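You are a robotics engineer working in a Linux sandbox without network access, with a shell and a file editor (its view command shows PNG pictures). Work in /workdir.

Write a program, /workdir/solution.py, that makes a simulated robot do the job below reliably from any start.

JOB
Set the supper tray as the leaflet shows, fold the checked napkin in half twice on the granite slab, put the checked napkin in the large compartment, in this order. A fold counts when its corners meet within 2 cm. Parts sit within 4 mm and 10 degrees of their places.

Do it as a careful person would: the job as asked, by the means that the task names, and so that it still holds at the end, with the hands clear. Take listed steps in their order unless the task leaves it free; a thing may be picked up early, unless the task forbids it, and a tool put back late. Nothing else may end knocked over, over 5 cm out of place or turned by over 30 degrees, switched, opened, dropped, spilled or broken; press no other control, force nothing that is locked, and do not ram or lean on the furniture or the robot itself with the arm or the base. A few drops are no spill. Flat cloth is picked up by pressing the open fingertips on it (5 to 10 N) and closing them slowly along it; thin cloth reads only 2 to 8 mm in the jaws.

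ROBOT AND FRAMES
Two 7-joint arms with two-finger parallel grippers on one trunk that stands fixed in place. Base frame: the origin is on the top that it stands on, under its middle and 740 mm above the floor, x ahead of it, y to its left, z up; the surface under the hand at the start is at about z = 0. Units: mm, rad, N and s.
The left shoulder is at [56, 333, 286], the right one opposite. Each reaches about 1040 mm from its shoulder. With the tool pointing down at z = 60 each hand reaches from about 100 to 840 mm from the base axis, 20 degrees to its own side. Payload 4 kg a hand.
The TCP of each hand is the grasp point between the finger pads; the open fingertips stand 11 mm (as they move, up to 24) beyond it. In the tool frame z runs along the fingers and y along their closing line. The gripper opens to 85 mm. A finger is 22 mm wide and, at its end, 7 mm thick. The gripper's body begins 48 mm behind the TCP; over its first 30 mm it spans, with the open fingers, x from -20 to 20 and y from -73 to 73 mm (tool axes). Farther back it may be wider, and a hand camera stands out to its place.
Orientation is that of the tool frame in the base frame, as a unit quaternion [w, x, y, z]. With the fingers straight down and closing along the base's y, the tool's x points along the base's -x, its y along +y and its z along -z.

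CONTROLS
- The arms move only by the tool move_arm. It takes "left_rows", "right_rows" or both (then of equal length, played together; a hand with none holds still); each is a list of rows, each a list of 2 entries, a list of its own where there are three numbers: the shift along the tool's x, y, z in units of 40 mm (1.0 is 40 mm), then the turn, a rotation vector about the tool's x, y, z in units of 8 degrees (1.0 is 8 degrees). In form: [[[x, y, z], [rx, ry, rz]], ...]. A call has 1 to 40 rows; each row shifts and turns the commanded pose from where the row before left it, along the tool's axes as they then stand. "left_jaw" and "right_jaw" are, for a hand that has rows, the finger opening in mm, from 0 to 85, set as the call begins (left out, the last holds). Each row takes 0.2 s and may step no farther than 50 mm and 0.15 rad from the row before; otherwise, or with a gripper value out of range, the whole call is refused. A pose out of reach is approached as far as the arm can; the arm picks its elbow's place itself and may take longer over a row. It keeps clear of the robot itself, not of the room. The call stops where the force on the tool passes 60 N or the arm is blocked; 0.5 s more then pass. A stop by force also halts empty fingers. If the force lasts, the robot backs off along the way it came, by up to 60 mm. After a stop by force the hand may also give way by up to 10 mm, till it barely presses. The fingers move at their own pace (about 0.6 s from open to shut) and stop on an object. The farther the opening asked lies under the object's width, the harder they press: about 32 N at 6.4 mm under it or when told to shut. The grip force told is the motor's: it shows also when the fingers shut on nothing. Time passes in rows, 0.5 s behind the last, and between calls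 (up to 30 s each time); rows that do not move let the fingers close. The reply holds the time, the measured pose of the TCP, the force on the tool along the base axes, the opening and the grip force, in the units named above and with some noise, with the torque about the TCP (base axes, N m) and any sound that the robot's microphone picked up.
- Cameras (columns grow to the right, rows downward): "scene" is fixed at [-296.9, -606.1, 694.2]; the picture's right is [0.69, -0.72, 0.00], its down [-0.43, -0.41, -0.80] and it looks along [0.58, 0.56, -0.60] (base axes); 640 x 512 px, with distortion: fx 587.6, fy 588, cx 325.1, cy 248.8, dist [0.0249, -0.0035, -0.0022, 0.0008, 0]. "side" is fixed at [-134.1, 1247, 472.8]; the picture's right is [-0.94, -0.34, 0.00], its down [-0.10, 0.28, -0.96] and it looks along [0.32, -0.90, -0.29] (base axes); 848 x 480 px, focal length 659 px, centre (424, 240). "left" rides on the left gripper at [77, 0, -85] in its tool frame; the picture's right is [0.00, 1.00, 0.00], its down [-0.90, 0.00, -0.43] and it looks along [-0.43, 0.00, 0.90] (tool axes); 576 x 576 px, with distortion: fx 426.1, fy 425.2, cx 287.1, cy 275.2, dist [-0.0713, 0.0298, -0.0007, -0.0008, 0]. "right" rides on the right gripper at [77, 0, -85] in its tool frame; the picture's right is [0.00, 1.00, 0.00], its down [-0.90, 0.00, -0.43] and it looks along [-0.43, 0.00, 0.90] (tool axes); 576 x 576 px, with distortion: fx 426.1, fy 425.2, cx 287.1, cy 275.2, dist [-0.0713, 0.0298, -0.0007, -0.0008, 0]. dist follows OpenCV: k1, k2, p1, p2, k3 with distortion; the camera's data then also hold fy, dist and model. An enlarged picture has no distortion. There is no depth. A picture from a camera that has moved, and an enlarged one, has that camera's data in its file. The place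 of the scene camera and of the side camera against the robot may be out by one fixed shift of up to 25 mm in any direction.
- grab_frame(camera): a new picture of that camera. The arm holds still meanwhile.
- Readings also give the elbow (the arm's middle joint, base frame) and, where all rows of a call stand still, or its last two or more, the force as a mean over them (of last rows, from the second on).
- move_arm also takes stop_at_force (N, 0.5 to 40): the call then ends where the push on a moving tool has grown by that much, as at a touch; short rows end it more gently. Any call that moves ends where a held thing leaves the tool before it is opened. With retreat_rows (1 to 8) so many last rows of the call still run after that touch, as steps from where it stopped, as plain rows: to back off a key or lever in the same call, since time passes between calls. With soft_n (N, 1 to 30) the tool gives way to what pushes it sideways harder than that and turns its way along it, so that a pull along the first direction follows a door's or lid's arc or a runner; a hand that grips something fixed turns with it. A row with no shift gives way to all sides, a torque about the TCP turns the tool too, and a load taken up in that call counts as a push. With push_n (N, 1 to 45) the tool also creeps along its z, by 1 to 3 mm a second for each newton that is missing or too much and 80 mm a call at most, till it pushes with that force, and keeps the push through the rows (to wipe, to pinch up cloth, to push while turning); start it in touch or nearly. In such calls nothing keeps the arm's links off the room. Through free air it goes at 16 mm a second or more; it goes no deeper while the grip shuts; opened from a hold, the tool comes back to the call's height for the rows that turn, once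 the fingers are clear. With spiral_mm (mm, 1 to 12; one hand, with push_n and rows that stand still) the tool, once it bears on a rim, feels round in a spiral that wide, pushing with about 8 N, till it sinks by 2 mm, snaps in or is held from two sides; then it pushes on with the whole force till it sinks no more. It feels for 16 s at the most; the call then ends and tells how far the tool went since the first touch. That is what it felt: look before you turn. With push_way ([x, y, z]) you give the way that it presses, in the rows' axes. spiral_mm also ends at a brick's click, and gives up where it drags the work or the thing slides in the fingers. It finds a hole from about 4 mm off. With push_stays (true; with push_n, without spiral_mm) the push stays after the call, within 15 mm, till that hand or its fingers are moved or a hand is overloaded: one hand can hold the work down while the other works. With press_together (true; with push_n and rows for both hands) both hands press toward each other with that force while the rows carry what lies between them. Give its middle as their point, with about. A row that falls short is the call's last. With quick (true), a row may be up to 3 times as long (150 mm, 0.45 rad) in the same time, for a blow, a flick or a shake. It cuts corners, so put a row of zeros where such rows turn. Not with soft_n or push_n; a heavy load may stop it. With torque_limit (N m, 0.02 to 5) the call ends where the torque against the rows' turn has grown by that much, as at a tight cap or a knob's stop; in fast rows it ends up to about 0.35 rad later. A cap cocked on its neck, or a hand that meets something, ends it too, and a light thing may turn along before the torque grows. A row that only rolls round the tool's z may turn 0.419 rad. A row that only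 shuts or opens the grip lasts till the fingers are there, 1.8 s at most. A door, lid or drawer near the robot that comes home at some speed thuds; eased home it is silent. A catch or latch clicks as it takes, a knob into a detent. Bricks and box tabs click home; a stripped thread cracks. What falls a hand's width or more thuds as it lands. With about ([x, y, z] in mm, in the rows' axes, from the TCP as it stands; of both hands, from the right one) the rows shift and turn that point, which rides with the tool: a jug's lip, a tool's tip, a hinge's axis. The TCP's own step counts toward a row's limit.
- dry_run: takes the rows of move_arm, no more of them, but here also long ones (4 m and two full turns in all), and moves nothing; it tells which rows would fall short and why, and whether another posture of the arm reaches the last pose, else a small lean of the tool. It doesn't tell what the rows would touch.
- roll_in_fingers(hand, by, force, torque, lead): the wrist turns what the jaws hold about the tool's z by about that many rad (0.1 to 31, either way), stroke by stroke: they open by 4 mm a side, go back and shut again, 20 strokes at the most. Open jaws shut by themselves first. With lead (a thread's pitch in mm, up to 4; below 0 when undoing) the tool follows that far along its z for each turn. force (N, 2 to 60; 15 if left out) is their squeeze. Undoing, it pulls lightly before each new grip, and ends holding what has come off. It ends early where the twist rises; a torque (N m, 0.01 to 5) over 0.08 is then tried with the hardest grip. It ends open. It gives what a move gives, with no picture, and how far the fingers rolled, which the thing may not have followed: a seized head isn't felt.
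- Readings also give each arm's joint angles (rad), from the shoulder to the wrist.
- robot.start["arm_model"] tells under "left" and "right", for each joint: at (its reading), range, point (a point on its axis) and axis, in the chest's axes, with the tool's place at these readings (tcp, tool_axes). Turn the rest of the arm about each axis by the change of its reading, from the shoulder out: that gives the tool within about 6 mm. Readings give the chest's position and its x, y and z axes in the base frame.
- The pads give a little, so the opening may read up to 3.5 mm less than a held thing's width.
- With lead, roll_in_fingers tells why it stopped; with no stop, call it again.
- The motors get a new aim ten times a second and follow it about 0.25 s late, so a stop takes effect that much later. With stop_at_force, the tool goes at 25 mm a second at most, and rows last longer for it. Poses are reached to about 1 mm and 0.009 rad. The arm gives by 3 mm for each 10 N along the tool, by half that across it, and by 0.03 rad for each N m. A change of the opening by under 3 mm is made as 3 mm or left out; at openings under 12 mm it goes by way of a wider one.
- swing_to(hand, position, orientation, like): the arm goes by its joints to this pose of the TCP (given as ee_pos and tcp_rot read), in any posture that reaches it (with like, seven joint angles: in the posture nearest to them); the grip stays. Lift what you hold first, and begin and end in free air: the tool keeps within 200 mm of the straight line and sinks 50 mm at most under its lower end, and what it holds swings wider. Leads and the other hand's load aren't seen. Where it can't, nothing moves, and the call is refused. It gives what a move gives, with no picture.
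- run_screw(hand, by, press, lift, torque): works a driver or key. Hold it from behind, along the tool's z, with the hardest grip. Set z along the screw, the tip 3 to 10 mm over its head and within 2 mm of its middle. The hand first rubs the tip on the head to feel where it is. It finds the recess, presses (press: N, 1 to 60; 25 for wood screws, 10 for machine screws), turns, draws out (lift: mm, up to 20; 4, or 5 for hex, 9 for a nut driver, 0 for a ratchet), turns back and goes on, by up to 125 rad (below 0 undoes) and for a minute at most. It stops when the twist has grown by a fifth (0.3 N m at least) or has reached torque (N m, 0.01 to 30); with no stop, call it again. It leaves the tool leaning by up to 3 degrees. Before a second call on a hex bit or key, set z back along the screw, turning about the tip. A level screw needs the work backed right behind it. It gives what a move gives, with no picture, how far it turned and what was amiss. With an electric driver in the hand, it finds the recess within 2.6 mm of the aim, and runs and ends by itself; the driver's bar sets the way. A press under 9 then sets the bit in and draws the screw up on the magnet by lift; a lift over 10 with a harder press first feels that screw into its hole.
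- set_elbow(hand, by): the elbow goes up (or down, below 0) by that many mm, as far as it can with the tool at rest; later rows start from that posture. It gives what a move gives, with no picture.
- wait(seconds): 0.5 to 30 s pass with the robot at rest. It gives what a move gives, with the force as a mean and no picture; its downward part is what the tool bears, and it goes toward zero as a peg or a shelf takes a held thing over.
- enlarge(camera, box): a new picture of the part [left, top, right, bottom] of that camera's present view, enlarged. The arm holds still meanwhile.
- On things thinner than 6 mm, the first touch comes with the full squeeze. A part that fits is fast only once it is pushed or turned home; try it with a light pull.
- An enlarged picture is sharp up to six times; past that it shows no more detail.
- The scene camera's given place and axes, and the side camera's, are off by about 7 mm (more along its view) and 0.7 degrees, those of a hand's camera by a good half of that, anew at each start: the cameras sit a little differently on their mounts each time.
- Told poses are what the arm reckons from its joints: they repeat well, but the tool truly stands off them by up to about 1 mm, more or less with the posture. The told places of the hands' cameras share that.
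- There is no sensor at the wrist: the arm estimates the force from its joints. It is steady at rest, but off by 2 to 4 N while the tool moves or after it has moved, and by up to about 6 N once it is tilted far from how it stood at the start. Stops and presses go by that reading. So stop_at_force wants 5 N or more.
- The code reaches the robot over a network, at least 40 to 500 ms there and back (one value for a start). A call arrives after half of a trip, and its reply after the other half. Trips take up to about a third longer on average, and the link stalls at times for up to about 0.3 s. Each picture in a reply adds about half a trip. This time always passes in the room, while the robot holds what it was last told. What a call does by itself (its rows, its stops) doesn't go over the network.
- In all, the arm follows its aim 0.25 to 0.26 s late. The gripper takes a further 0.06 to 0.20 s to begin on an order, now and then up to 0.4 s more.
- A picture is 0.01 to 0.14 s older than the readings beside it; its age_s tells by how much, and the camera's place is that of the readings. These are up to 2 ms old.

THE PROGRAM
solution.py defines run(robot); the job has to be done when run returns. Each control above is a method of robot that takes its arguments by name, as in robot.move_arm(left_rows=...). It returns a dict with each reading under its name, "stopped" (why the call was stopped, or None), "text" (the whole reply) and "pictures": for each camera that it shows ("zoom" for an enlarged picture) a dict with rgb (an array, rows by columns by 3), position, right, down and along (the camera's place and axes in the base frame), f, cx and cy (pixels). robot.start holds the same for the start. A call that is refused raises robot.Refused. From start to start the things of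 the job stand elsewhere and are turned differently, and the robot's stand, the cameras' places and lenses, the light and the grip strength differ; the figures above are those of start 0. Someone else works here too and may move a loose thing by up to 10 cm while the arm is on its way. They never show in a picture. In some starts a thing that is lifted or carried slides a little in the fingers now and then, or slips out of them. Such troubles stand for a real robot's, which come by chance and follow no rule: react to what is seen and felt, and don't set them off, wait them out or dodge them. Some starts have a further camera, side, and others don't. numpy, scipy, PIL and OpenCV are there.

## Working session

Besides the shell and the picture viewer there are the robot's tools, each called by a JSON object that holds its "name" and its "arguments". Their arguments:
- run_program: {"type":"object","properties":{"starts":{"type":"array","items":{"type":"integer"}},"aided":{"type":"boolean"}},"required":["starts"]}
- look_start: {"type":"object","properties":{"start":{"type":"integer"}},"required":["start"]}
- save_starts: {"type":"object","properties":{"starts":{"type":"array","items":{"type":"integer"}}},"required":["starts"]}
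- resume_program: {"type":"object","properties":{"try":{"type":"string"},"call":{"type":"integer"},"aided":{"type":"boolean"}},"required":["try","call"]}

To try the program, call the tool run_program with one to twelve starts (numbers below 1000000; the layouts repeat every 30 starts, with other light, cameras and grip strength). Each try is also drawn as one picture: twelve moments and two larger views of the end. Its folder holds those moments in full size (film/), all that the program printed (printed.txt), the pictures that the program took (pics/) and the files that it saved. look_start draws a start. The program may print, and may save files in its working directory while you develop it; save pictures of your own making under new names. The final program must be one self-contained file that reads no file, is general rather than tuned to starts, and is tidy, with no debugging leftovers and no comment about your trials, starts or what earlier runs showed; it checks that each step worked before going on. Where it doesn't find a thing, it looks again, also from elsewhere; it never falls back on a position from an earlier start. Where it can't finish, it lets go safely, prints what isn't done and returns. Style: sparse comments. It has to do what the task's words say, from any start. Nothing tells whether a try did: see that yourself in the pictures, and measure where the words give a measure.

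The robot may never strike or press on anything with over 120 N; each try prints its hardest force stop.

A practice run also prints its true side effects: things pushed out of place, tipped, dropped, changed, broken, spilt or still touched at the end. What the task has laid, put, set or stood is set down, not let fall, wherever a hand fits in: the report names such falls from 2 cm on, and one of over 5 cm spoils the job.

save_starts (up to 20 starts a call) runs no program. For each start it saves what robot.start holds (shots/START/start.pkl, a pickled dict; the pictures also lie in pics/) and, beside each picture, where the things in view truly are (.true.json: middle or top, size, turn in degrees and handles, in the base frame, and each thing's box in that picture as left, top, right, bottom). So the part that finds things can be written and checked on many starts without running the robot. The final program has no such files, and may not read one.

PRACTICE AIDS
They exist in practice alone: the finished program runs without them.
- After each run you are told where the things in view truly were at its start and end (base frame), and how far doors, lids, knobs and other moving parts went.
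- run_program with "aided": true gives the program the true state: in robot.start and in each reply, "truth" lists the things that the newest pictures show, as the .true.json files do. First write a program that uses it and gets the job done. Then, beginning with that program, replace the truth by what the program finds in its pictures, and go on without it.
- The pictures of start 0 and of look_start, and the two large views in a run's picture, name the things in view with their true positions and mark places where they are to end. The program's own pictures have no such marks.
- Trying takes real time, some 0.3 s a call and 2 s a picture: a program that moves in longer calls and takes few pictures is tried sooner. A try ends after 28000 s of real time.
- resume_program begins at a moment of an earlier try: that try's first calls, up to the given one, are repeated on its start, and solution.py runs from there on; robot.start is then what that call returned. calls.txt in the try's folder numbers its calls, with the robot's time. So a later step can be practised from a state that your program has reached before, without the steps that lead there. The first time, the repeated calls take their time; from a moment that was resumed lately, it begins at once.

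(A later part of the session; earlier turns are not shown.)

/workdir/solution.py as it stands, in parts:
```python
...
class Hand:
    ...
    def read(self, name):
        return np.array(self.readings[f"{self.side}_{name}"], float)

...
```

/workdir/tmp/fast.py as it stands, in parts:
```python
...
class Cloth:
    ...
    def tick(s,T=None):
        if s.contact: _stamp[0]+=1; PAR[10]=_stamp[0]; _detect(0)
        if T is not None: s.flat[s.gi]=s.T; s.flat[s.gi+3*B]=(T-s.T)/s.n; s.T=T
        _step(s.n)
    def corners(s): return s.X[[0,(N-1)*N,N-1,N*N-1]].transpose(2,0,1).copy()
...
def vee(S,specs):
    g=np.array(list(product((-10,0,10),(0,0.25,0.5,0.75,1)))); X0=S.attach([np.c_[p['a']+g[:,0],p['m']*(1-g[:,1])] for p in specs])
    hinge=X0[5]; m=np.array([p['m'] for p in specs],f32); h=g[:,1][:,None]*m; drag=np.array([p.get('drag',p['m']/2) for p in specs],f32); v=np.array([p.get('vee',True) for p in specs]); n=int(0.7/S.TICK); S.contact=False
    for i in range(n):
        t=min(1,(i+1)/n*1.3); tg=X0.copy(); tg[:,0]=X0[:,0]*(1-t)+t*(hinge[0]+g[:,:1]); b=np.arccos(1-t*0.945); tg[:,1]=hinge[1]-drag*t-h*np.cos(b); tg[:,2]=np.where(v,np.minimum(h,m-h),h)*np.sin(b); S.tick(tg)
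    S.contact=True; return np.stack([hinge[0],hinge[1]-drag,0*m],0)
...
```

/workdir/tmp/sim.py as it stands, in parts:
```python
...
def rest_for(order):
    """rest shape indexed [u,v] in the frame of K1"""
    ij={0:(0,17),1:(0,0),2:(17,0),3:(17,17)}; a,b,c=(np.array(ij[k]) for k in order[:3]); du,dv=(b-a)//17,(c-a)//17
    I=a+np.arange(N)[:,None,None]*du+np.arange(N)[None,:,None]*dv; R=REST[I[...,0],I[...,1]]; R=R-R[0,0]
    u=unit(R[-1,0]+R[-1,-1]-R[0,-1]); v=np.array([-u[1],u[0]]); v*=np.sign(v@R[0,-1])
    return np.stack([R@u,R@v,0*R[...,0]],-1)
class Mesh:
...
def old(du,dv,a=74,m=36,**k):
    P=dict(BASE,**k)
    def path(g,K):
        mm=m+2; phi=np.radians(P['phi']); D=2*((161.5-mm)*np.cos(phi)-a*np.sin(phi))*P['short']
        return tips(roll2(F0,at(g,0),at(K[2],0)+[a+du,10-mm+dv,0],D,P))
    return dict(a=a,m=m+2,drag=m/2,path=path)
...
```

View /workdir/tmp/s0.png

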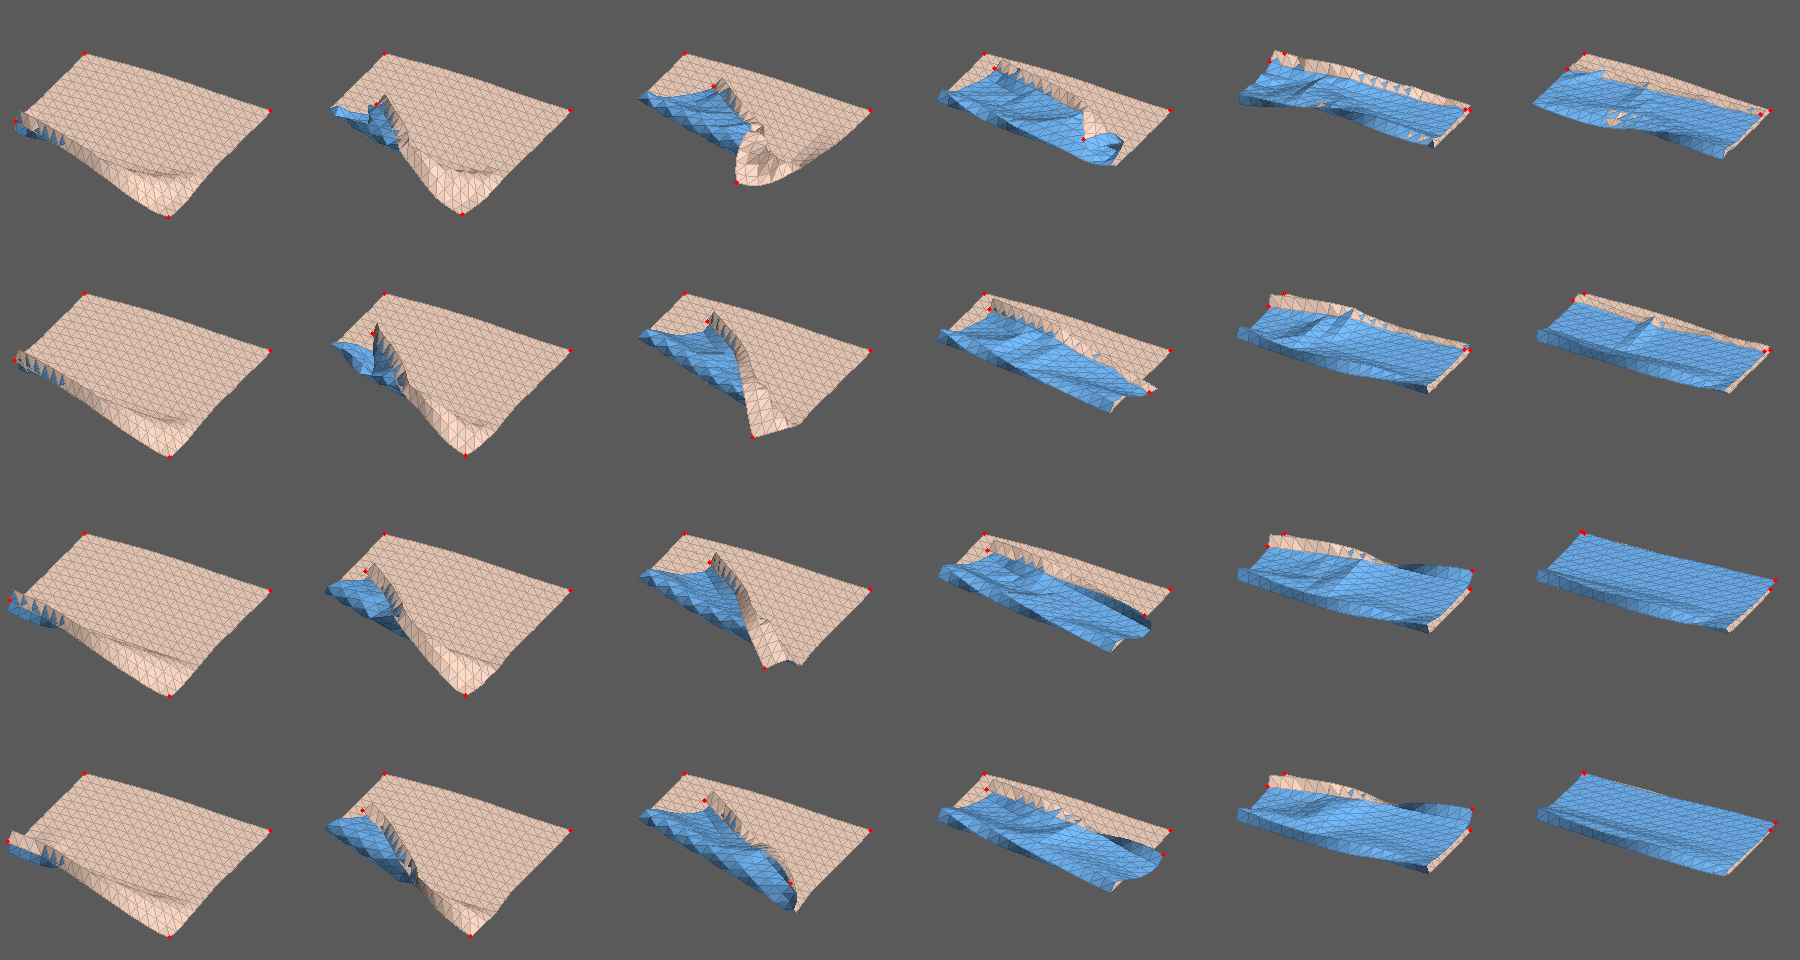

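```bash
cd /workdir; d=$(ls -d runs/030_* | head -1); ls $d; cut -c1-260 $d/calls.txt | tail -14; grep -v '^LOC' $d/log.txt | cut -c1-200 | tail -12; grep '^LOC' $d/log.txt; for n in 017 018 019 020 021 022 024; do d=$(ls -d runs/${n}_* | head -1); echo $d $(ls $d); done
```

```text
calls.txt
film
film.png
log.txt
pics
printed.txt
rec.jsonl
solution.py
views.pkl
12 40.9 s grab_frame
13 43.3 s move_arm
14 47.7 s swing_to
15 50.6 s move_arm
16 52.2 s move_arm
17 53.8 s move_arm
18 55.7 s move_arm
19 56.2 s grab_frame
20 62.4 s move_arm
21 62.9 s grab_frame
22 64.4 s move_arm
23 66.4 s move_arm
24 71.0 s move_arm
25 71.5 s grab_frame
40.3 move_arm right {'right_rows': 4, 'right_jaw': 85.0} -> [316.1, -806.1, 428.7] F [0.0, -0.7, -2.9] T [0.16, 0.05, -0.04] gap 85.2 0.1 q [-1.18, 0.51, 0.04, 0.81, -0.25, 1.73, 1.17]  real 2.8
43.3 move_arm right {'right_rows': 3} -> [287.2, -752.1, 429.3] F [-0.9, -1.1, 0.4] T [0.31, -0.21, 0.01] gap 85.2 0.0 q [-1.04, 0.42, 0.09, 0.94, -0.04, 1.78, 1.1]  real 2.9
47.7 swing_to right {} -> [219.5, -782.7, 349.6] F [-0.6, 0.9, -1.0] T [-0.04, 0.02, -0.02] gap 85.2 0.1 q [-1.82, 0.66, -1.23, 1.18, 0.62, 1.68, 0.72]  real 4.8
50.6 move_arm right {'right_rows': 9, 'right_jaw': 36.0} -> [275.7, -945.1, 83.8] F [-0.6, -0.5, -0.5] T [0.12, -0.07, -0.19] gap 36.4 0.1 q [-1.54, 1.2, -0.98, 0.9, 0.9, 1.39, 0.79]  real 4.5
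52.2 move_arm right {'right_rows': 3, 'right_jaw': 36.0} -> [275.7, -943.9, 34.3] F [1.1, 0.5, -1.5] T [0.12, 0.26, -0.08] gap 36.4 0.1 q [-1.56, 1.26, -0.97, 0.94, 0.95, 1.31, 0.76]  real 2.6
53.8 move_arm right {'right_rows': 3, 'push_n': 7} -> [275.5, -944.5, 31.7] F [0.3, 0.9, 7.9] T [0.42, 0.17, 0.03] gap 36.8 1.6 q [-1.56, 1.26, -0.97, 0.94, 0.94, 1.3, 0.77]  real 4.5
55.7 move_arm right {'right_rows': 2, 'push_n': 7, 'right_jaw': 0.0} -> [276.7, -943.8, 33.2] F [-0.3, 1.4, 7.2] T [0.11, -0.15, -0.17] gap 2.0 28.9 q [-1.56, 1.26, -0.97, 0.95, 0.94, 1.3, 0.76]  real
pinched 2.0
62.4 move_arm right {'right_rows': 25} -> [267.5, -682.6, 36.8] F [1.9, -1.0, -2.7] T [0.07, 0.31, -0.02] gap 2.0 28.9 q [-1.13, 0.7, -0.35, 2.44, 2.35, 0.63, -1.2]  real 22.9
64.4 move_arm right {'right_rows': 1, 'right_jaw': 22.0} -> [267.8, -683.5, 37.9] F [1.0, -2.1, -0.2] T [0.21, 0.21, -0.05] gap 22.0 0.1 q [-1.13, 0.69, -0.35, 2.44, 2.34, 0.63, -1.2]  real 4.9
66.4 move_arm right {'right_rows': 4} -> [265.2, -671.1, 129.1] F [0.7, -1.9, -3.2] T [0.01, 0.15, -0.13] gap 22.0 0.0 q [-0.89, 0.32, -0.06, 2.41, 1.79, 0.27, -0.66]  real 5.5
71.0 move_arm right {'right_rows': 10, 'right_jaw': 85.0} -> [304.5, -745.0, 380.9] F [0.0, -1.3, -0.4] T [0.23, 0.1, 0.02] gap 85.2 0.1 q [-1.65, 0.42, -0.77, 1.23, 0.1, 1.46, 0.93]  real 4.0
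LOC variant 0 ('c', 16, 32, -2, 'S') (40, 10, 'S')
LOC use  ('right', array([ 355.6, -436.2,   -0.5]), array([-1.2,  0.7, -1.6, -0.1, -0.1,  0. ])) #8
LOC vis [[-1, -3], [1, -1], [-1, -3], [1, 2]] K3 [-4, 324]
LOC shut [[19, -16], [319, -11], [-15, 302], [307, 313]] top 24 [35, -318] [12, -324] sp 458 {'gap': 2.0, 't': (38, 30)}
LOC held [[2, 235], [287, 202], [-15, 303], [308, 312]] top 33 [17, -68] [-20, -110] sp 323 
LOC one [[-9, 297], [286, 202], [-15, 306], [307, 313]] top 32 [6, -10] [-21, -111] sp 323 
runs/017_start3241 calls.txt film film.png log.txt mount.pkl pics printed.txt solution.py
runs/018_start3601 calls.txt film film.png log.txt mount.pkl pics printed.txt solution.py
runs/019_start3963 calls.txt film film.png log.txt mount.pkl pics printed.txt rec.jsonl solution.py
runs/020_start4323 calls.txt film film.png log.txt mount.pkl pics printed.txt rec.jsonl solution.py
runs/021_start4683 calls.txt film film.png log.txt mount.pkl pics printed.txt rec.jsonl solution.py
runs/022_start5040 calls.txt film film.png log.txt mount.pkl pics printed.txt rec.jsonl solution.py
runs/024_start5400 calls.txt film film.png log.txt pics printed.txt solution.py views.pkl
```

```bash
cd /workdir; for n in 018 019 020 021 022 030; do echo == $n; for d in runs/${n}_*; do echo "${d##*start} $(grep -h '^LOC variant' $d/log.txt | cut -c13-90) $(grep -h -E '^LOC (held|one)' $d/log.txt | head -2 | sed 's/.*top/top/;s/sp .*//' | cut -c1-40| tr '\n' ' ')"| sed "s/, /,/g;s/'//g"; done; done; grep -h '^LOC' runs/020_start4323/log.txt | head -8; sed -n '/^def run/,$p' runs/019_start3963/solution.py | head -30
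```

```text
== 018
3601  top 34 0.52 [18,-62] [-3,7]  top 25 0.53 [7,-1] [-2,7]  
3631  top 36 0.5 [22,-64] [-7,-87]  top 31 0.51 [11,-2] [-7,-87]  
3661  top 41 0.49 [30,-73] [-3,-81]  top 32 0.5 [51,-82] [-3,-81]  
3691  top 40 0.48 [38,-85] [-19,-111]  top 30 0.48 [46,-89] [-19,-112]  
3721  top 44 0.49 [69,-87] [-26,-106]  top 32 0.49 [74,-84] [-26,-106]  
3751  top 35 0.52 [30,-74] [-6,11]  top 25 0.53 [6,-2] [-6,11]  
3781  top 36 0.49 [15,-60] [-5,-72]  top 33 0.5 [9,0] [-5,-71]  
3811  top 35 0.52 [19,-60] [-3,6]  top 25 0.53 [7,-2] [-2,6]  
3841  top 36 0.5 [18,-69] [-16,-90]  top 35 0.5 [6,0] [-16,-90]  
3871  top 35 0.5 [18,-61] [-19,-109]  top 32 0.5 [9,-2] [-19,-109]  
3901  top 34 0.52 [19,-62] [-6,12]  top 25 0.53 [6,-1] [-5,12]  
3931  top 34 0.5 [19,-62] [-1,-65]  top 31 0.51 [11,-1] [-1,-66]  
== 019
3963  
3993  
4023  
4053  
4083  
4113  
4143  
4173  
4203  
4233  
4263  
4293  
== 020
4323 (74,36,0,0,0,-15) top 30 [13,-63] [-7,19]  top 26 [5,0] [-7,18]  
4353 (74,36,0,0,0,-8) top 30 [12,-67] [-10,14]  top 27 [4,-3] [-10,15]  
4383 (84,38,0,0,1,-8) top 33 [93,-101] [-4,7]  top 25 [92,-107] [-4,7]  
4413 (30,42,-1,35,0,-15) top 30 [60,-69] [-2,11]  top 25 [58,-69] [-2,10]  
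4443 (0,44,0,45,0,-12) top 30 [34,-33] [6,-12]  top 25 [30,-28] [6,-12]  
4473 (0,44,6,45,0,-12) top 30 [41,-39] [-15,-36]  top 32 [27,-30] [-15,-36]  
4503 (0,52,-4,45,0,-12) top 28 [48,-38] [8,-17]  top 25 [34,-25] [8,-17]  
4533 (0,44,0,45,1,-12) top 28 [32,-30] [-1,10]  top 25 [27,-29] [-1,10]  
4563 (0,40,12,45,0,-12) top 29 [53,-42] [2,4]  top 31 [41,-40] [2,4]  
4593 (45,40,-1,22,0,-8) top 34 [54,-77] [-6,21]  top 25 [52,-75] [-6,21]  
4623 (20,66,0,45,S,-12) top 37 [54,-39] [-24,-125]  top 35 [43,4] [-24,-125]  
4653 (74,38,-1,10,0,-8) top 30 [26,-77] [-6,18]  top 25 [8,-1] [-6,18]  
== 021
4683 (0,-8,-15,0) (16,22,1,30,0.9,25,-8) (22,1,0) top 30 [11,-68] [-7,12]  top 26 [6,-5] [-7,12]  
4713 (-5,0,-15,0) (16,32,1,30,0.9,25,-8) (22,1,1) top 27 [8,-65] [-15,28]  top 25 [-2,-3] [-15,29]  
4743 (0,-8,-2,0) (30,22,1,30,0.9,25,-8) (34,1,0) top 40 [17,-76] [-7,-93]  top 40 [8,-11] [-8,-93]  
4773 (5,-10,-8,0) (16,22,0,30,0.9,25,-8) (34,1,1) top 34 [31,-87] [13,-46]  top 30 [45,-93] [15,-45]  
4803 (-5,-5,-8,0) (16,22,1,22,0.85,25,-8) (28,0,0) top 46 [7,-69] [-5,-26]  top 46 [1,-8] [-5,-25]  
4833 (0,-8,-8,10) (16,22,1,36,0.95,25,-8) (28,0,1) top 29 [28,-85] [-7,12]  top 30 [31,-85] [-7,12]  
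4863 (0,-8,-15,0) (16,26,1,30,0.9,42,-8) (22,S,0) top 29 [11,-71] [-8,12]  top 26 [6,-9] [-8,12]  
4893 (-5,0,-15,0) (30,32,0,30,0.9,42,-8) (22,S,1) top 29 [8,-67] [-16,24]  top 25 [-2,-5] [-15,24]  
4923 (0,-8,-2,0) (16,26,1,30,0.9,25,0) (44,1,0) top 41 [9,-74] [-6,-89]  top 40 [5,-17] [-8,-89]  
4953 (5,-10,-8,0) (16,26,1,30,0.9,25,-20) (44,1,1) top 29 [16,-73] [-3,1]  top 25 [9,-9] [-2,1]  
4983 (-5,-5,-8,0) (45,26,1,30,0.9,30,-8) (22,1,0) top 44 [8,-80] [-12,-67]  top 43 [-2,-14] [-11,-67]  
5013 (0,-8,-8,10) (16,26,1,12,0.8,35,0) (22,1,1) top 30 [29,-87] [-6,11]  top 24 [6,-6] [-6,11]  
== 022
5040 (0,-15,None,74,0,-3) (16,26,1,30,0.9,25,-8,-12,-5) (30,1) top 31 [0,-50] [-25,-115]  top 30 [-4,-10] [-25,-115]  
5070 (-10,-15,None,74,0,-3) (16,32,0,30,0.9,25,-8,-12,-5) (30,0) top 33 [6,-27] [-90,-229]  top 33 [13,-8] [-90,-232]  
5100 (-10,-22,0,74,0,-6) (16,26,1,30,0.8,25,-8,-12,-5) (38,0) top 37 [4,-25] [-105,-232]  top 37 [9,-8] [-106,-232]  
5130 (-18,-20,None,74,0,-3) (24,32,0,30,0.8,30,-14,-8,-5) (30,1) top 33 [-10,-17] [-62,-166]  top 33 [-6,-2] [-62,-165]  
5160 (0,-22,0,74,0,-6) (16,26,1,30,0.9,25,-8,-12,-5) (30,0) top 38 [-1,-44] [-19,-106]  top 38 [3,-4] [-19,-106]  
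5191 (-10,-20,None,64,0,-3) (16,32,0,30,0.9,25,-8,-12,-5) (38,0) top 35 [-12,-41] [-56,-158]  top 33 [-10,-3] [-56,-158]  
5223 (0,-15,None,74,0,-3) (16,26,1,30,0.8,25,-8,-12,-5) (30,1) top 32 [17,-65] [-8,14]  top 27 [5,-3] [-8,14]  
5253 (-10,-15,None,74,0,-3) (24,32,0,30,0.8,30,-14,-8,-5) (30,0) top 37 [13,-67] [-14,-44]  top 29 [4,-50] [-12,-44]  
5283 (-10,-22,0,74,0,-6) (16,26,1,30,0.9,25,-8,-12,-5) (38,0) top 32 [8,-61] [-16,14]  top 28 [10,-68] [-15,14]  
5311 (-18,-20,None,74,0,-3) (16,32,0,30,0.9,25,-8,-12,-5) (30,1) top 44 [-12,-16] [-53,-156]  top 40 [-4,3] [-51,-158]  
5343 (0,-22,0,74,0,-6) (16,26,1,30,0.8,25,-8,-12,-5) (30,0) top 30 [15,-65] [-8,14]  top 27 [16,-68] [-8,14]  
5371 (-10,-20,None,64,0,-3) (24,32,0,30,0.8,30,-14,-8,-5) (38,0) top 43 [-11,-40] [-52,-153]  top 42 [-4,0] [-51,-154]  
== 030
5521 0 (c,16,32,-2,S) (40,10,S) top 33 [17,-68] [-20,-110]  top 32 [6,-10] [-21,-111]  
5581 0 (e,30,42,4,2,0) (32,10,S) top 33 [22,-64] [-6,-87]  top 31 [11,-5] [-6,-86]  
LOC variant (74, 36, 0, 0, 0, -15)
LOC shut [[18, -11], [317, -11], [-14, 305], [308, 313]] top 23 [32, -316] [9, -324] sp 457 {'gap': 1.9, 't': 38}
LOC held [[-3, 241], [300, 331], [-16, 304], [307, 313]] top 30 [13, -63] [-7, 19] sp 323 
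LOC one [[-11, 304], [300, 330], [-16, 304], [307, 313]] top 26 [5, 0] [-7, 18] sp 323 
LOC rub [[-5, 306], [309, 316], [-9, 307], [313, 299]] top 25 [4, -1] [-5, 17] sp 322 {'j': 1, 'ear': False, 'f': 5, 'back': 45}
LOC rub [[-10, 307], [304, 317], [-15, 308], [308, 301]] top 26 [5, -1] [-5, 17] sp 323 {'j': 0, 'ear': False, 'f': 5, 'back': 45}
LOC rub [[-5, 309], [309, 304], [-10, 310], [312, 287]] top 25 [5, -1] [-3, 17] sp 323 {'j': 1, 'ear': False, 'f': 5, 'back': 45}
LOC rub [[-10, 309], [304, 306], [-14, 310], [308, 290]] top 26 [4, -1] [-4, 17] sp 322 {'j': 0, 'ear': False, 'f': 5, 'back': 45}
def run(robot):
    hands, slab = setup(robot); H = hands['right']; s = start_no(); i = (s//30) % 12; rng = np.random.default_rng(s)
    a, jaw, over, hd0, still = G1[i]; log('variant', G1[i])
    O = look_cloth(H, slab, 520, 'flat'); order = option(slab)
    K = own()[order]; u = unit(at(K[1]-K[0], 0)); v = at(K[2]-K[0], 0); v = unit(v - (v @ u)*u)
    F = Fr(K[0], u, v, order); n = F.n(hd0)
    e = at(O.edge(F.P(a, 0), v), 0); inner = e + (jaw + over)*n; m = (inner - F.K1) @ v + 2; aa = (inner - F.K1) @ u
    g = inner - jaw/2*n*(1 - 0.85*still)
    def plan(P, fl, target):
        P['hd0'] = hd0; phi = np.radians(P['phi'])
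        D = 2*((161.5 - m)*np.cos(phi) - aa*np.sin(phi))*P['short']
        return track5(roll2(F, g, target + aa*u + (10 - m)*v, D, P), fl, 9.5)
    pre = lambda W: [(W[0][0] + 50*UP, W[0][1])] + W
    b = H.easiest([(0.02*(45 - t), pre(plan(dict(BASE, tilt=t), f, at(K[2], 0) - (12*u + 20*v)*(1 - still))), f) for t in (45, 38, 30, 22) for f in (90, -90)], jaw, spare=('table',))
    fl = b[2]; H.travel(b[1], jaw=jaw)
    if still: pinch2(H, F, inner, F.hd(hd0), fl, jaw, 0, 7, 1, 9.5)
    else: pinch(H, b[1][1], jaw)
    H.picture(); home = H.pose; rec('grip', G=G1[i], gap=H.gap, K=loc(F), top=TRUTH['checked napkin']['top_z'])
    if H.gap < 1.2: log('LOC missed'); return
    best = None
    for trial in range(14):
        for tries in range(60):
            P = draw(rng, 0.15 if trial == 0 and tries < 5 else 1) if trial < 10 or best is None else {x: best[1][x] + 0.12*(y - BASE[x]) for x, y in draw(rng).items()}
            W = plan(P, fl, at(own()[order[2]], 0))
            if feasible(H, W): break
        else: log('LOC unreachable'); return
        before = loc(F)
        if H.move(W[1:4], step=P['step']): log('LOC slipped'); return
        mid = loc(F); H.move(W[4:], step=P['step']); L = loc(F); err = norm(L[1] - L[3])
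        rec('trial', G=G1[i], n=trial, tries=tries, P={x: round(float(y), 2) for x, y in P.items()}, before=before, mid=mid, held=L)
```

```bash
cd /workdir; cat > tmp/s2.py <<'EOF'
exec(open('/workdir/tmp/fast.py').read())
combos=list(product((12,18,22,28),(0.5,1.0),(1e6,5e6)))
for diag in (-1,1):
    mesh=Mesh(rest_for([3,0,2,1]),diag); S=Cloth(mesh,c=[c[0] for c in combos],mu=[c[1] for c in combos],k=np.array([c[2] for c in combos]),edges=0)
    vee(S,[old(0,-8)]*16); [S.tick(S.T) for _ in range(100)]; K=S.corners()
    for b,c in enumerate(combos): print(diag,c,K[b].round().astype(int).tolist(),'top',int(S.X[:,2,b].max()))
print(mesh.R[[0,17*18,17,323]])
EOF
OMP_NUM_THREADS=1 python tmp/s2.py; grep -h '^LOC shut' runs/021_*/log.txt | head -5;  sed -n '/^def fold1/,/^def fold2/p' runs/021_start4683/solution.py | head -30; ls runs/021_start4683/pics
```

```text
-1 (12, 0.5, 1000000.0) [[7, -6, 0], [323, -8, 0], [-16, 305, 0], [308, 316, 0]] top 18
-1 (12, 0.5, 5000000.0) [[6, -5, 0], [320, -12, 0], [-15, 304, 0], [309, 312, 0]] top 18
-1 (12, 1.0, 1000000.0) [[6, -4, 0], [324, -5, 0], [-15, 307, 0], [309, 320, 0]] top 18
-1 (12, 1.0, 5000000.0) [[8, -6, 0], [321, -10, 0], [-16, 304, 0], [307, 315, 0]] top 18
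-1 (18, 0.5, 1000000.0) [[4, -2, 0], [323, -9, 0], [-16, 305, 0], [307, 316, 0]] top 18
-1 (18, 0.5, 5000000.0) [[4, -2, 0], [321, -12, 0], [-15, 304, 0], [308, 313, 0]] top 18
-1 (18, 1.0, 1000000.0) [[3, -1, 0], [324, -5, 0], [-15, 307, 0], [309, 320, 0]] top 18
-1 (18, 1.0, 5000000.0) [[4, -2, 0], [321, -10, 0], [-16, 304, 0], [307, 315, 0]] top 18
-1 (22, 0.5, 1000000.0) [[4, -2, 0], [323, -9, 0], [-16, 305, 0], [308, 316, 0]] top 18
-1 (22, 0.5, 5000000.0) [[4, -3, 0], [321, -12, 0], [-15, 304, 0], [308, 313, 0]] top 18
-1 (22, 1.0, 1000000.0) [[3, 0, 0], [325, -5, 0], [-15, 307, 0], [309, 320, 0]] top 18
-1 (22, 1.0, 5000000.0) [[4, -3, 0], [321, -10, 0], [-16, 304, 0], [307, 315, 0]] top 18
-1 (28, 0.5, 1000000.0) [[5, -4, 0], [323, -9, 0], [-15, 305, 0], [308, 316, 0]] top 18
-1 (28, 0.5, 5000000.0) [[6, -6, 0], [320, -13, 0], [-15, 304, 0], [309, 312, 0]] top 18
-1 (28, 1.0, 1000000.0) [[4, -2, 0], [325, -5, 0], [-14, 307, 0], [309, 320, 0]] top 18
-1 (28, 1.0, 5000000.0) [[6, -5, 0], [321, -10, 0], [-16, 305, 0], [307, 315, 0]] top 19
1 (12, 0.5, 1000000.0) [[4, -3, 0], [320, -10, 0], [-16, 304, 0], [307, 315, 0]] top 18
1 (12, 0.5, 5000000.0) [[1, 5, 0], [319, -11, 0], [-15, 304, 0], [308, 313, 0]] top 19
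1 (12, 1.0, 1000000.0) [[3, 0, 0], [320, -8, 0], [-16, 306, 0], [307, 316, 0]] top 18
1 (12, 1.0, 5000000.0) [[1, 3, 0], [319, -9, 0], [-16, 304, 0], [307, 315, 0]] top 19
1 (18, 0.5, 1000000.0) [[4, -4, 0], [321, -10, 0], [-16, 304, 0], [307, 315, 0]] top 19
1 (18, 0.5, 5000000.0) [[2, 1, 0], [319, -12, 0], [-15, 304, 0], [308, 313, 0]] top 19
1 (18, 1.0, 1000000.0) [[4, -4, 0], [321, -8, 0], [-16, 306, 0], [307, 317, 0]] top 19
1 (18, 1.0, 5000000.0) [[2, 1, 0], [319, -10, 0], [-16, 304, 0], [307, 315, 0]] top 19
1 (22, 0.5, 1000000.0) [[5, -5, 0], [321, -10, 0], [-16, 304, 0], [307, 315, 0]] top 19
1 (22, 0.5, 5000000.0) [[3, -1, 0], [319, -11, 0], [-15, 304, 0], [308, 313, 0]] top 19
1 (22, 1.0, 1000000.0) [[5, -5, 0], [321, -7, 0], [-16, 306, 0], [307, 317, 0]] top 19
1 (22, 1.0, 5000000.0) [[3, -1, 0], [319, -9, 0], [-17, 304, 0], [306, 315, 0]] top 19
1 (28, 0.5, 1000000.0) [[5, -6, 0], [321, -10, 0], [-16, 304, 0], [307, 315, 0]] top 19
1 (28, 0.5, 5000000.0) [[4, -3, 0], [319, -11, 0], [-16, 304, 0], [307, 314, 0]] top 19
1 (28, 1.0, 1000000.0) [[5, -6, 0], [321, -7, 0], [-16, 306, 0], [307, 317, 0]] top 19
1 (28, 1.0, 5000000.0) [[4, -3, 0], [319, -9, 0], [-17, 304, 0], [306, 315, 0]] top 19
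[[  0.    0.    0. ]
 [323.3  -0.   -0. ]
 [ -6.9 324.   -0. ]
 [316.4 324.   -0. ]]
LOC shut [[17, -12], [315, -11], [-16, 305], [307, 312]] top 24 [33, -317] [8, -323] sp 457 {'gap': 2.0, 't': 38}
LOC shut [[160, -1], [145, 314], [154, 0], [151, 320]] top 26 [6, -1] [-6, -6] sp 321 {'gap': 2.0, 't': 22}
LOC shut [[19, -13], [316, -13], [-17, 300], [305, 310]] top 23 [36, -313] [11, -324] sp 456 {'gap': 2.1, 't': 38}
LOC shut [[172, -2], [140, 311], [143, -13], [143, 311]] top 27 [29, 11] [-3, 1] sp 324 {'gap': 2.4, 't': 14}
LOC shut [[25, -11], [316, -10], [-15, 305], [308, 314]] top 22 [41, -316] [8, -324] sp 456 {'gap': 2.0, 't': 38}
000_left.json
000_left.png
000_right.json
000_right.png
000_scene.json
000_scene.png
000_side.json
000_side.png
006_right.json
006_right.png
008_right.json
008_right.png
011_right.json
011_right.png
014_right.json
014_right.png
023_right.json
023_right.png
030_right.json
030_right.png
039_right.json
039_right.png
046_right.json
046_right.png
057_right.json
057_right.png
060_zoom.json
060_zoom.png
066_right.json
066_right.png
```

```bash
cd /workdir; ls runs/030_start5521/pics | grep png | tr '\n' ' '; python - <<'EOF'
import cv2,glob,numpy as np
f=sorted(glob.glob('runs/030_start5521/pics/*_right.png'))[-3:]
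g=sorted(glob.glob('runs/021_start4683/pics/*.png'))
print(f,g[7:])
ims=[cv2.imread(x) for x in f]+[cv2.imread('runs/021_start4683/pics/%s_right.png'%n) for n in('023','030','039')]
cv2.imwrite('tmp/m1.png',np.vstack([np.hstack(ims[:3]),np.hstack(ims[3:])]))
EOF
```

```text
000_left.png 000_right.png 000_scene.png 000_side.png 006_right.png 009_right.png 012_right.png 017_right.png 026_right.png 029_right.png 034_right.png ['runs/030_start5521/pics/026_right.png', 'runs/030_start5521/pics/029_right.png', 'runs/030_start5521/pics/034_right.png'] ['runs/021_start4683/pics/014_right.png', 'runs/021_start4683/pics/023_right.png', 'runs/021_start4683/pics/030_right.png', 'runs/021_start4683/pics/039_right.png', 'runs/021_start4683/pics/046_right.png', 'runs/021_start4683/pics/057_right.png', 'runs/021_start4683/pics/060_zoom.png', 'runs/021_start4683/pics/066_right.png']
```

View /workdir/tmp/m1.png

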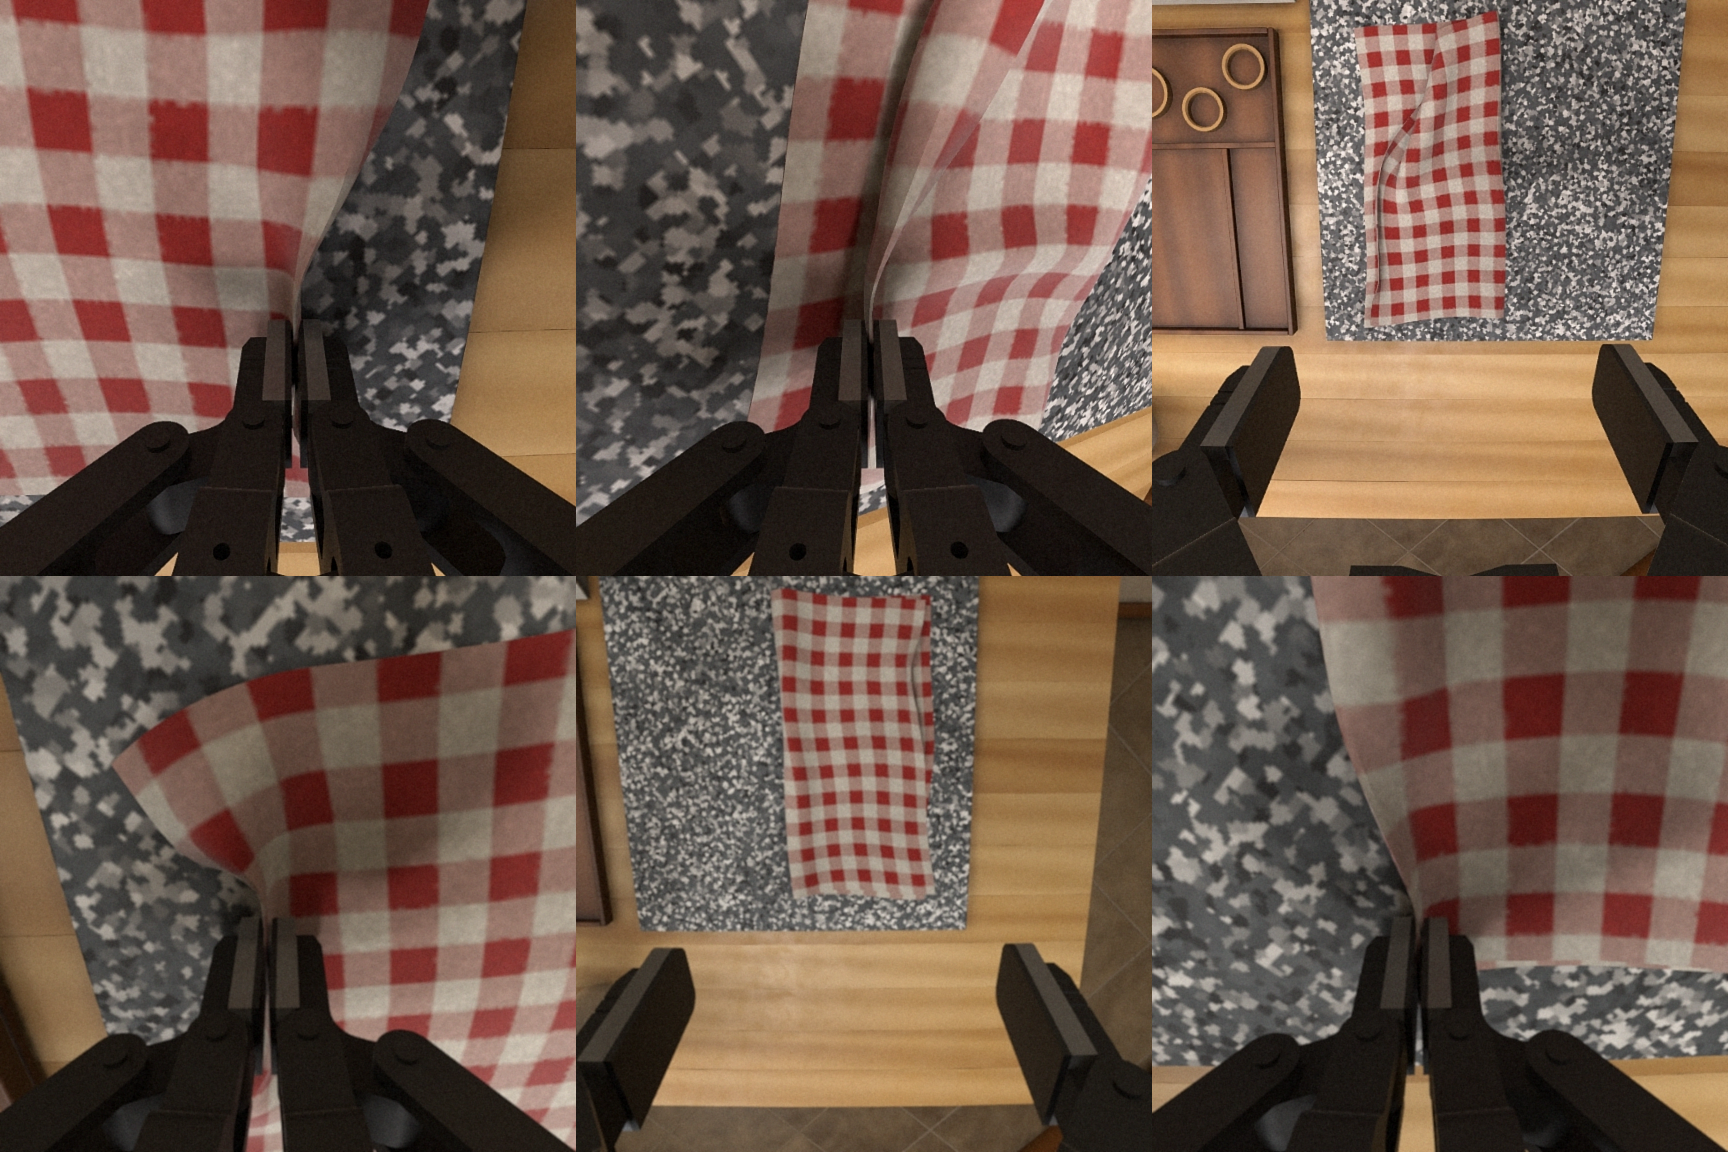

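```bash
cd /workdir; sed -n '/^def run/,$p' runs/021_start4683/solution.py | head -22 | cut -c1-260; echo; sed -n '/^def run/,$p' runs/018_start3601/solution.py | head -22 | cut -c1-220; grep -h -B3 -A6 '^V *=' runs/018_start3601/solution.py | cut -c1-300; grep -h -A6 '^def fold' runs/022_start5040/solution.py | cut -c1-260 | head -30
```

```text
def run(robot):
    hands, slab = setup(robot); H = hands['right']; s = start_no(); i = (s//30) % 12
    g1, g2, g3 = G1[i % 6], G2[i], G3[i % 10]; log('LOC variant', g1, g2, g3); order = option(slab)
    O = look_cloth(H, slab, 520, 'flat')
    K = own()[order]; u = unit(at(K[1]-K[0], 0)); v = at(K[2]-K[0], 0); v = unit(v - (v @ u)*u); F = Fr(K[0], u, v, order)
    du, dv, last, hd0 = g1; n = F.n(hd0); jaw = 36; inner = at(O.edge(F.P(74, 0), v), 0) + jaw*n
    if not roll(H, F, inner - jaw/2*n, inner + 2*n, dict(BASE, last=last, hd0=hd0), lambda: at(own()[order[2]], 0) + du*u + dv*v, 9.5, (90, -90), jaw, lambda pose, fl: pinch(H, pose, jaw)): return
    O = look_cloth(H, slab + 70*v, 470, 'one', 12); L = errs(F, 'one'); K1, K2, K3, K4 = own()[order]
    if max(norm(K1 - K3), norm(K2 - K4)) > 40: return
    order = [order[j] for j in (1, 0, 3, 2)]; K1, K2, K3, K4 = own()[order]
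    a, depth, still, phi, short, h, last = g2; v2 = unit(at(K4 - K3, 0)); u2 = unit(v - (v @ v2)*v2); pair = at((K1 + K3)/2, 0)
    e = at(O.edge(pair - 160*u2 + a*v2, u2), 0); G = Fr(e - a*v2, u2, v2, order); inner = e + depth*u2; jaw = depth + 8; W0 = (pair - G.K1) @ u2
    grip = lambda pose, fl: pinch2(H, G, inner, heading(u2), G.hd(0) + fl - heading(u2), jaw, 0, 7, still, 11)
    if not roll(H, G, inner - jaw/2*u2*(1 - 0.85*still), inner + 11*v2, dict(BASE, phi=phi, short=short, h=h, last=last, hd0=0), lambda: at(own()[[order[1], order[3]]].mean(0), 0) - W0*u2, 12, (0, 180), jaw, grip): return
    O = look_cloth(H, at(own()[order[3]], 0) - 80*u2 - 80*v2, 380, 'two', 16); L = errs(G, 'two')
    if max(norm(a - b) for a, b in combinations(L, 2)) < 130: carry(H, G, O, H.room.tray, *g3)

def run(robot):
    hands, slab = setup(robot); H = hands['right']; s = start_no(); i = (s//30) % 12
    jaw, over, t0, last, short, hs = V1[i]; log('variant', V1[i], V2[i])
    O = look_cloth(H, slab, 520, 'flat')
    order = [1, 2, 0, 3]
    K = own()[order]; u = unit(at(K[1]-K[0], 0)); v = at(K[2]-K[0], 0); v = unit(v - (v @ u)*u)
    F = Fr(K[0], u, v, order); a = 74
    e = at(O.edge(F.P(a, 0), v), 0); g = e + (jaw/2 + over)*v; m = 38 + max(over - 2, 0)
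    log('variant off', round((e - F.K1) @ v, 1))
    if not fold(H, F, g, m, jaw, a, 24, last, 0, 9.5 - 0.3*(t0 < 0), lambda: at(own()[order[2]], 0) + (a + 4)*u + (8 - m)*v, t0, short=short): return
    O = look_cloth(H, slab + 70*v, 470, 'one', 10.5); K1, K2, K3, K4 = F.note('one')
    uu = unit(at(K4 - K3, 0))
    sweeps(H, F, [(K3 + t*uu - 95*v, K3 + t*uu + 12*v) for t in (30, 160, 295)], 10 + hs)
    O = look_cloth(H, slab + 70*v, 470, 'one swept', 10.5); K1, K2, K3, K4 = F.note('final1')
    if norm(K1-K3) > 30: return
    jaw, over, t0, a, phi, rel = V2[i]
    v2 = unit(at(K4-K3, 0)); u2 = unit(-v - (-v @ v2)*v2); G = Fr(K3, u2, v2, order)
    goal = lambda: at(own()[[order[1], order[3]]].mean(0) if norm(K2 - K4) < 30 else own()[order[3]], 0)
    e = at(O.edge(G.P(a, 0), v2), 0); g = e + (jaw/2 + over)*v2; m = 38 + max(jaw + over - 42, 0); off = (e - G.K1) @ v2
    log('variant off', round(off, 1))
    if fold(H, G, g, m, jaw, a, phi, -8, rel, 10.5 - (t0 < -1), lambda: goal() + a*u2 + (8 - m - off)*v2, t0, short=0.85, h=25):
        look_cloth(H, goal() + 80*u2 - 80*v2, 400, 'two', 12); G.note('two')
```

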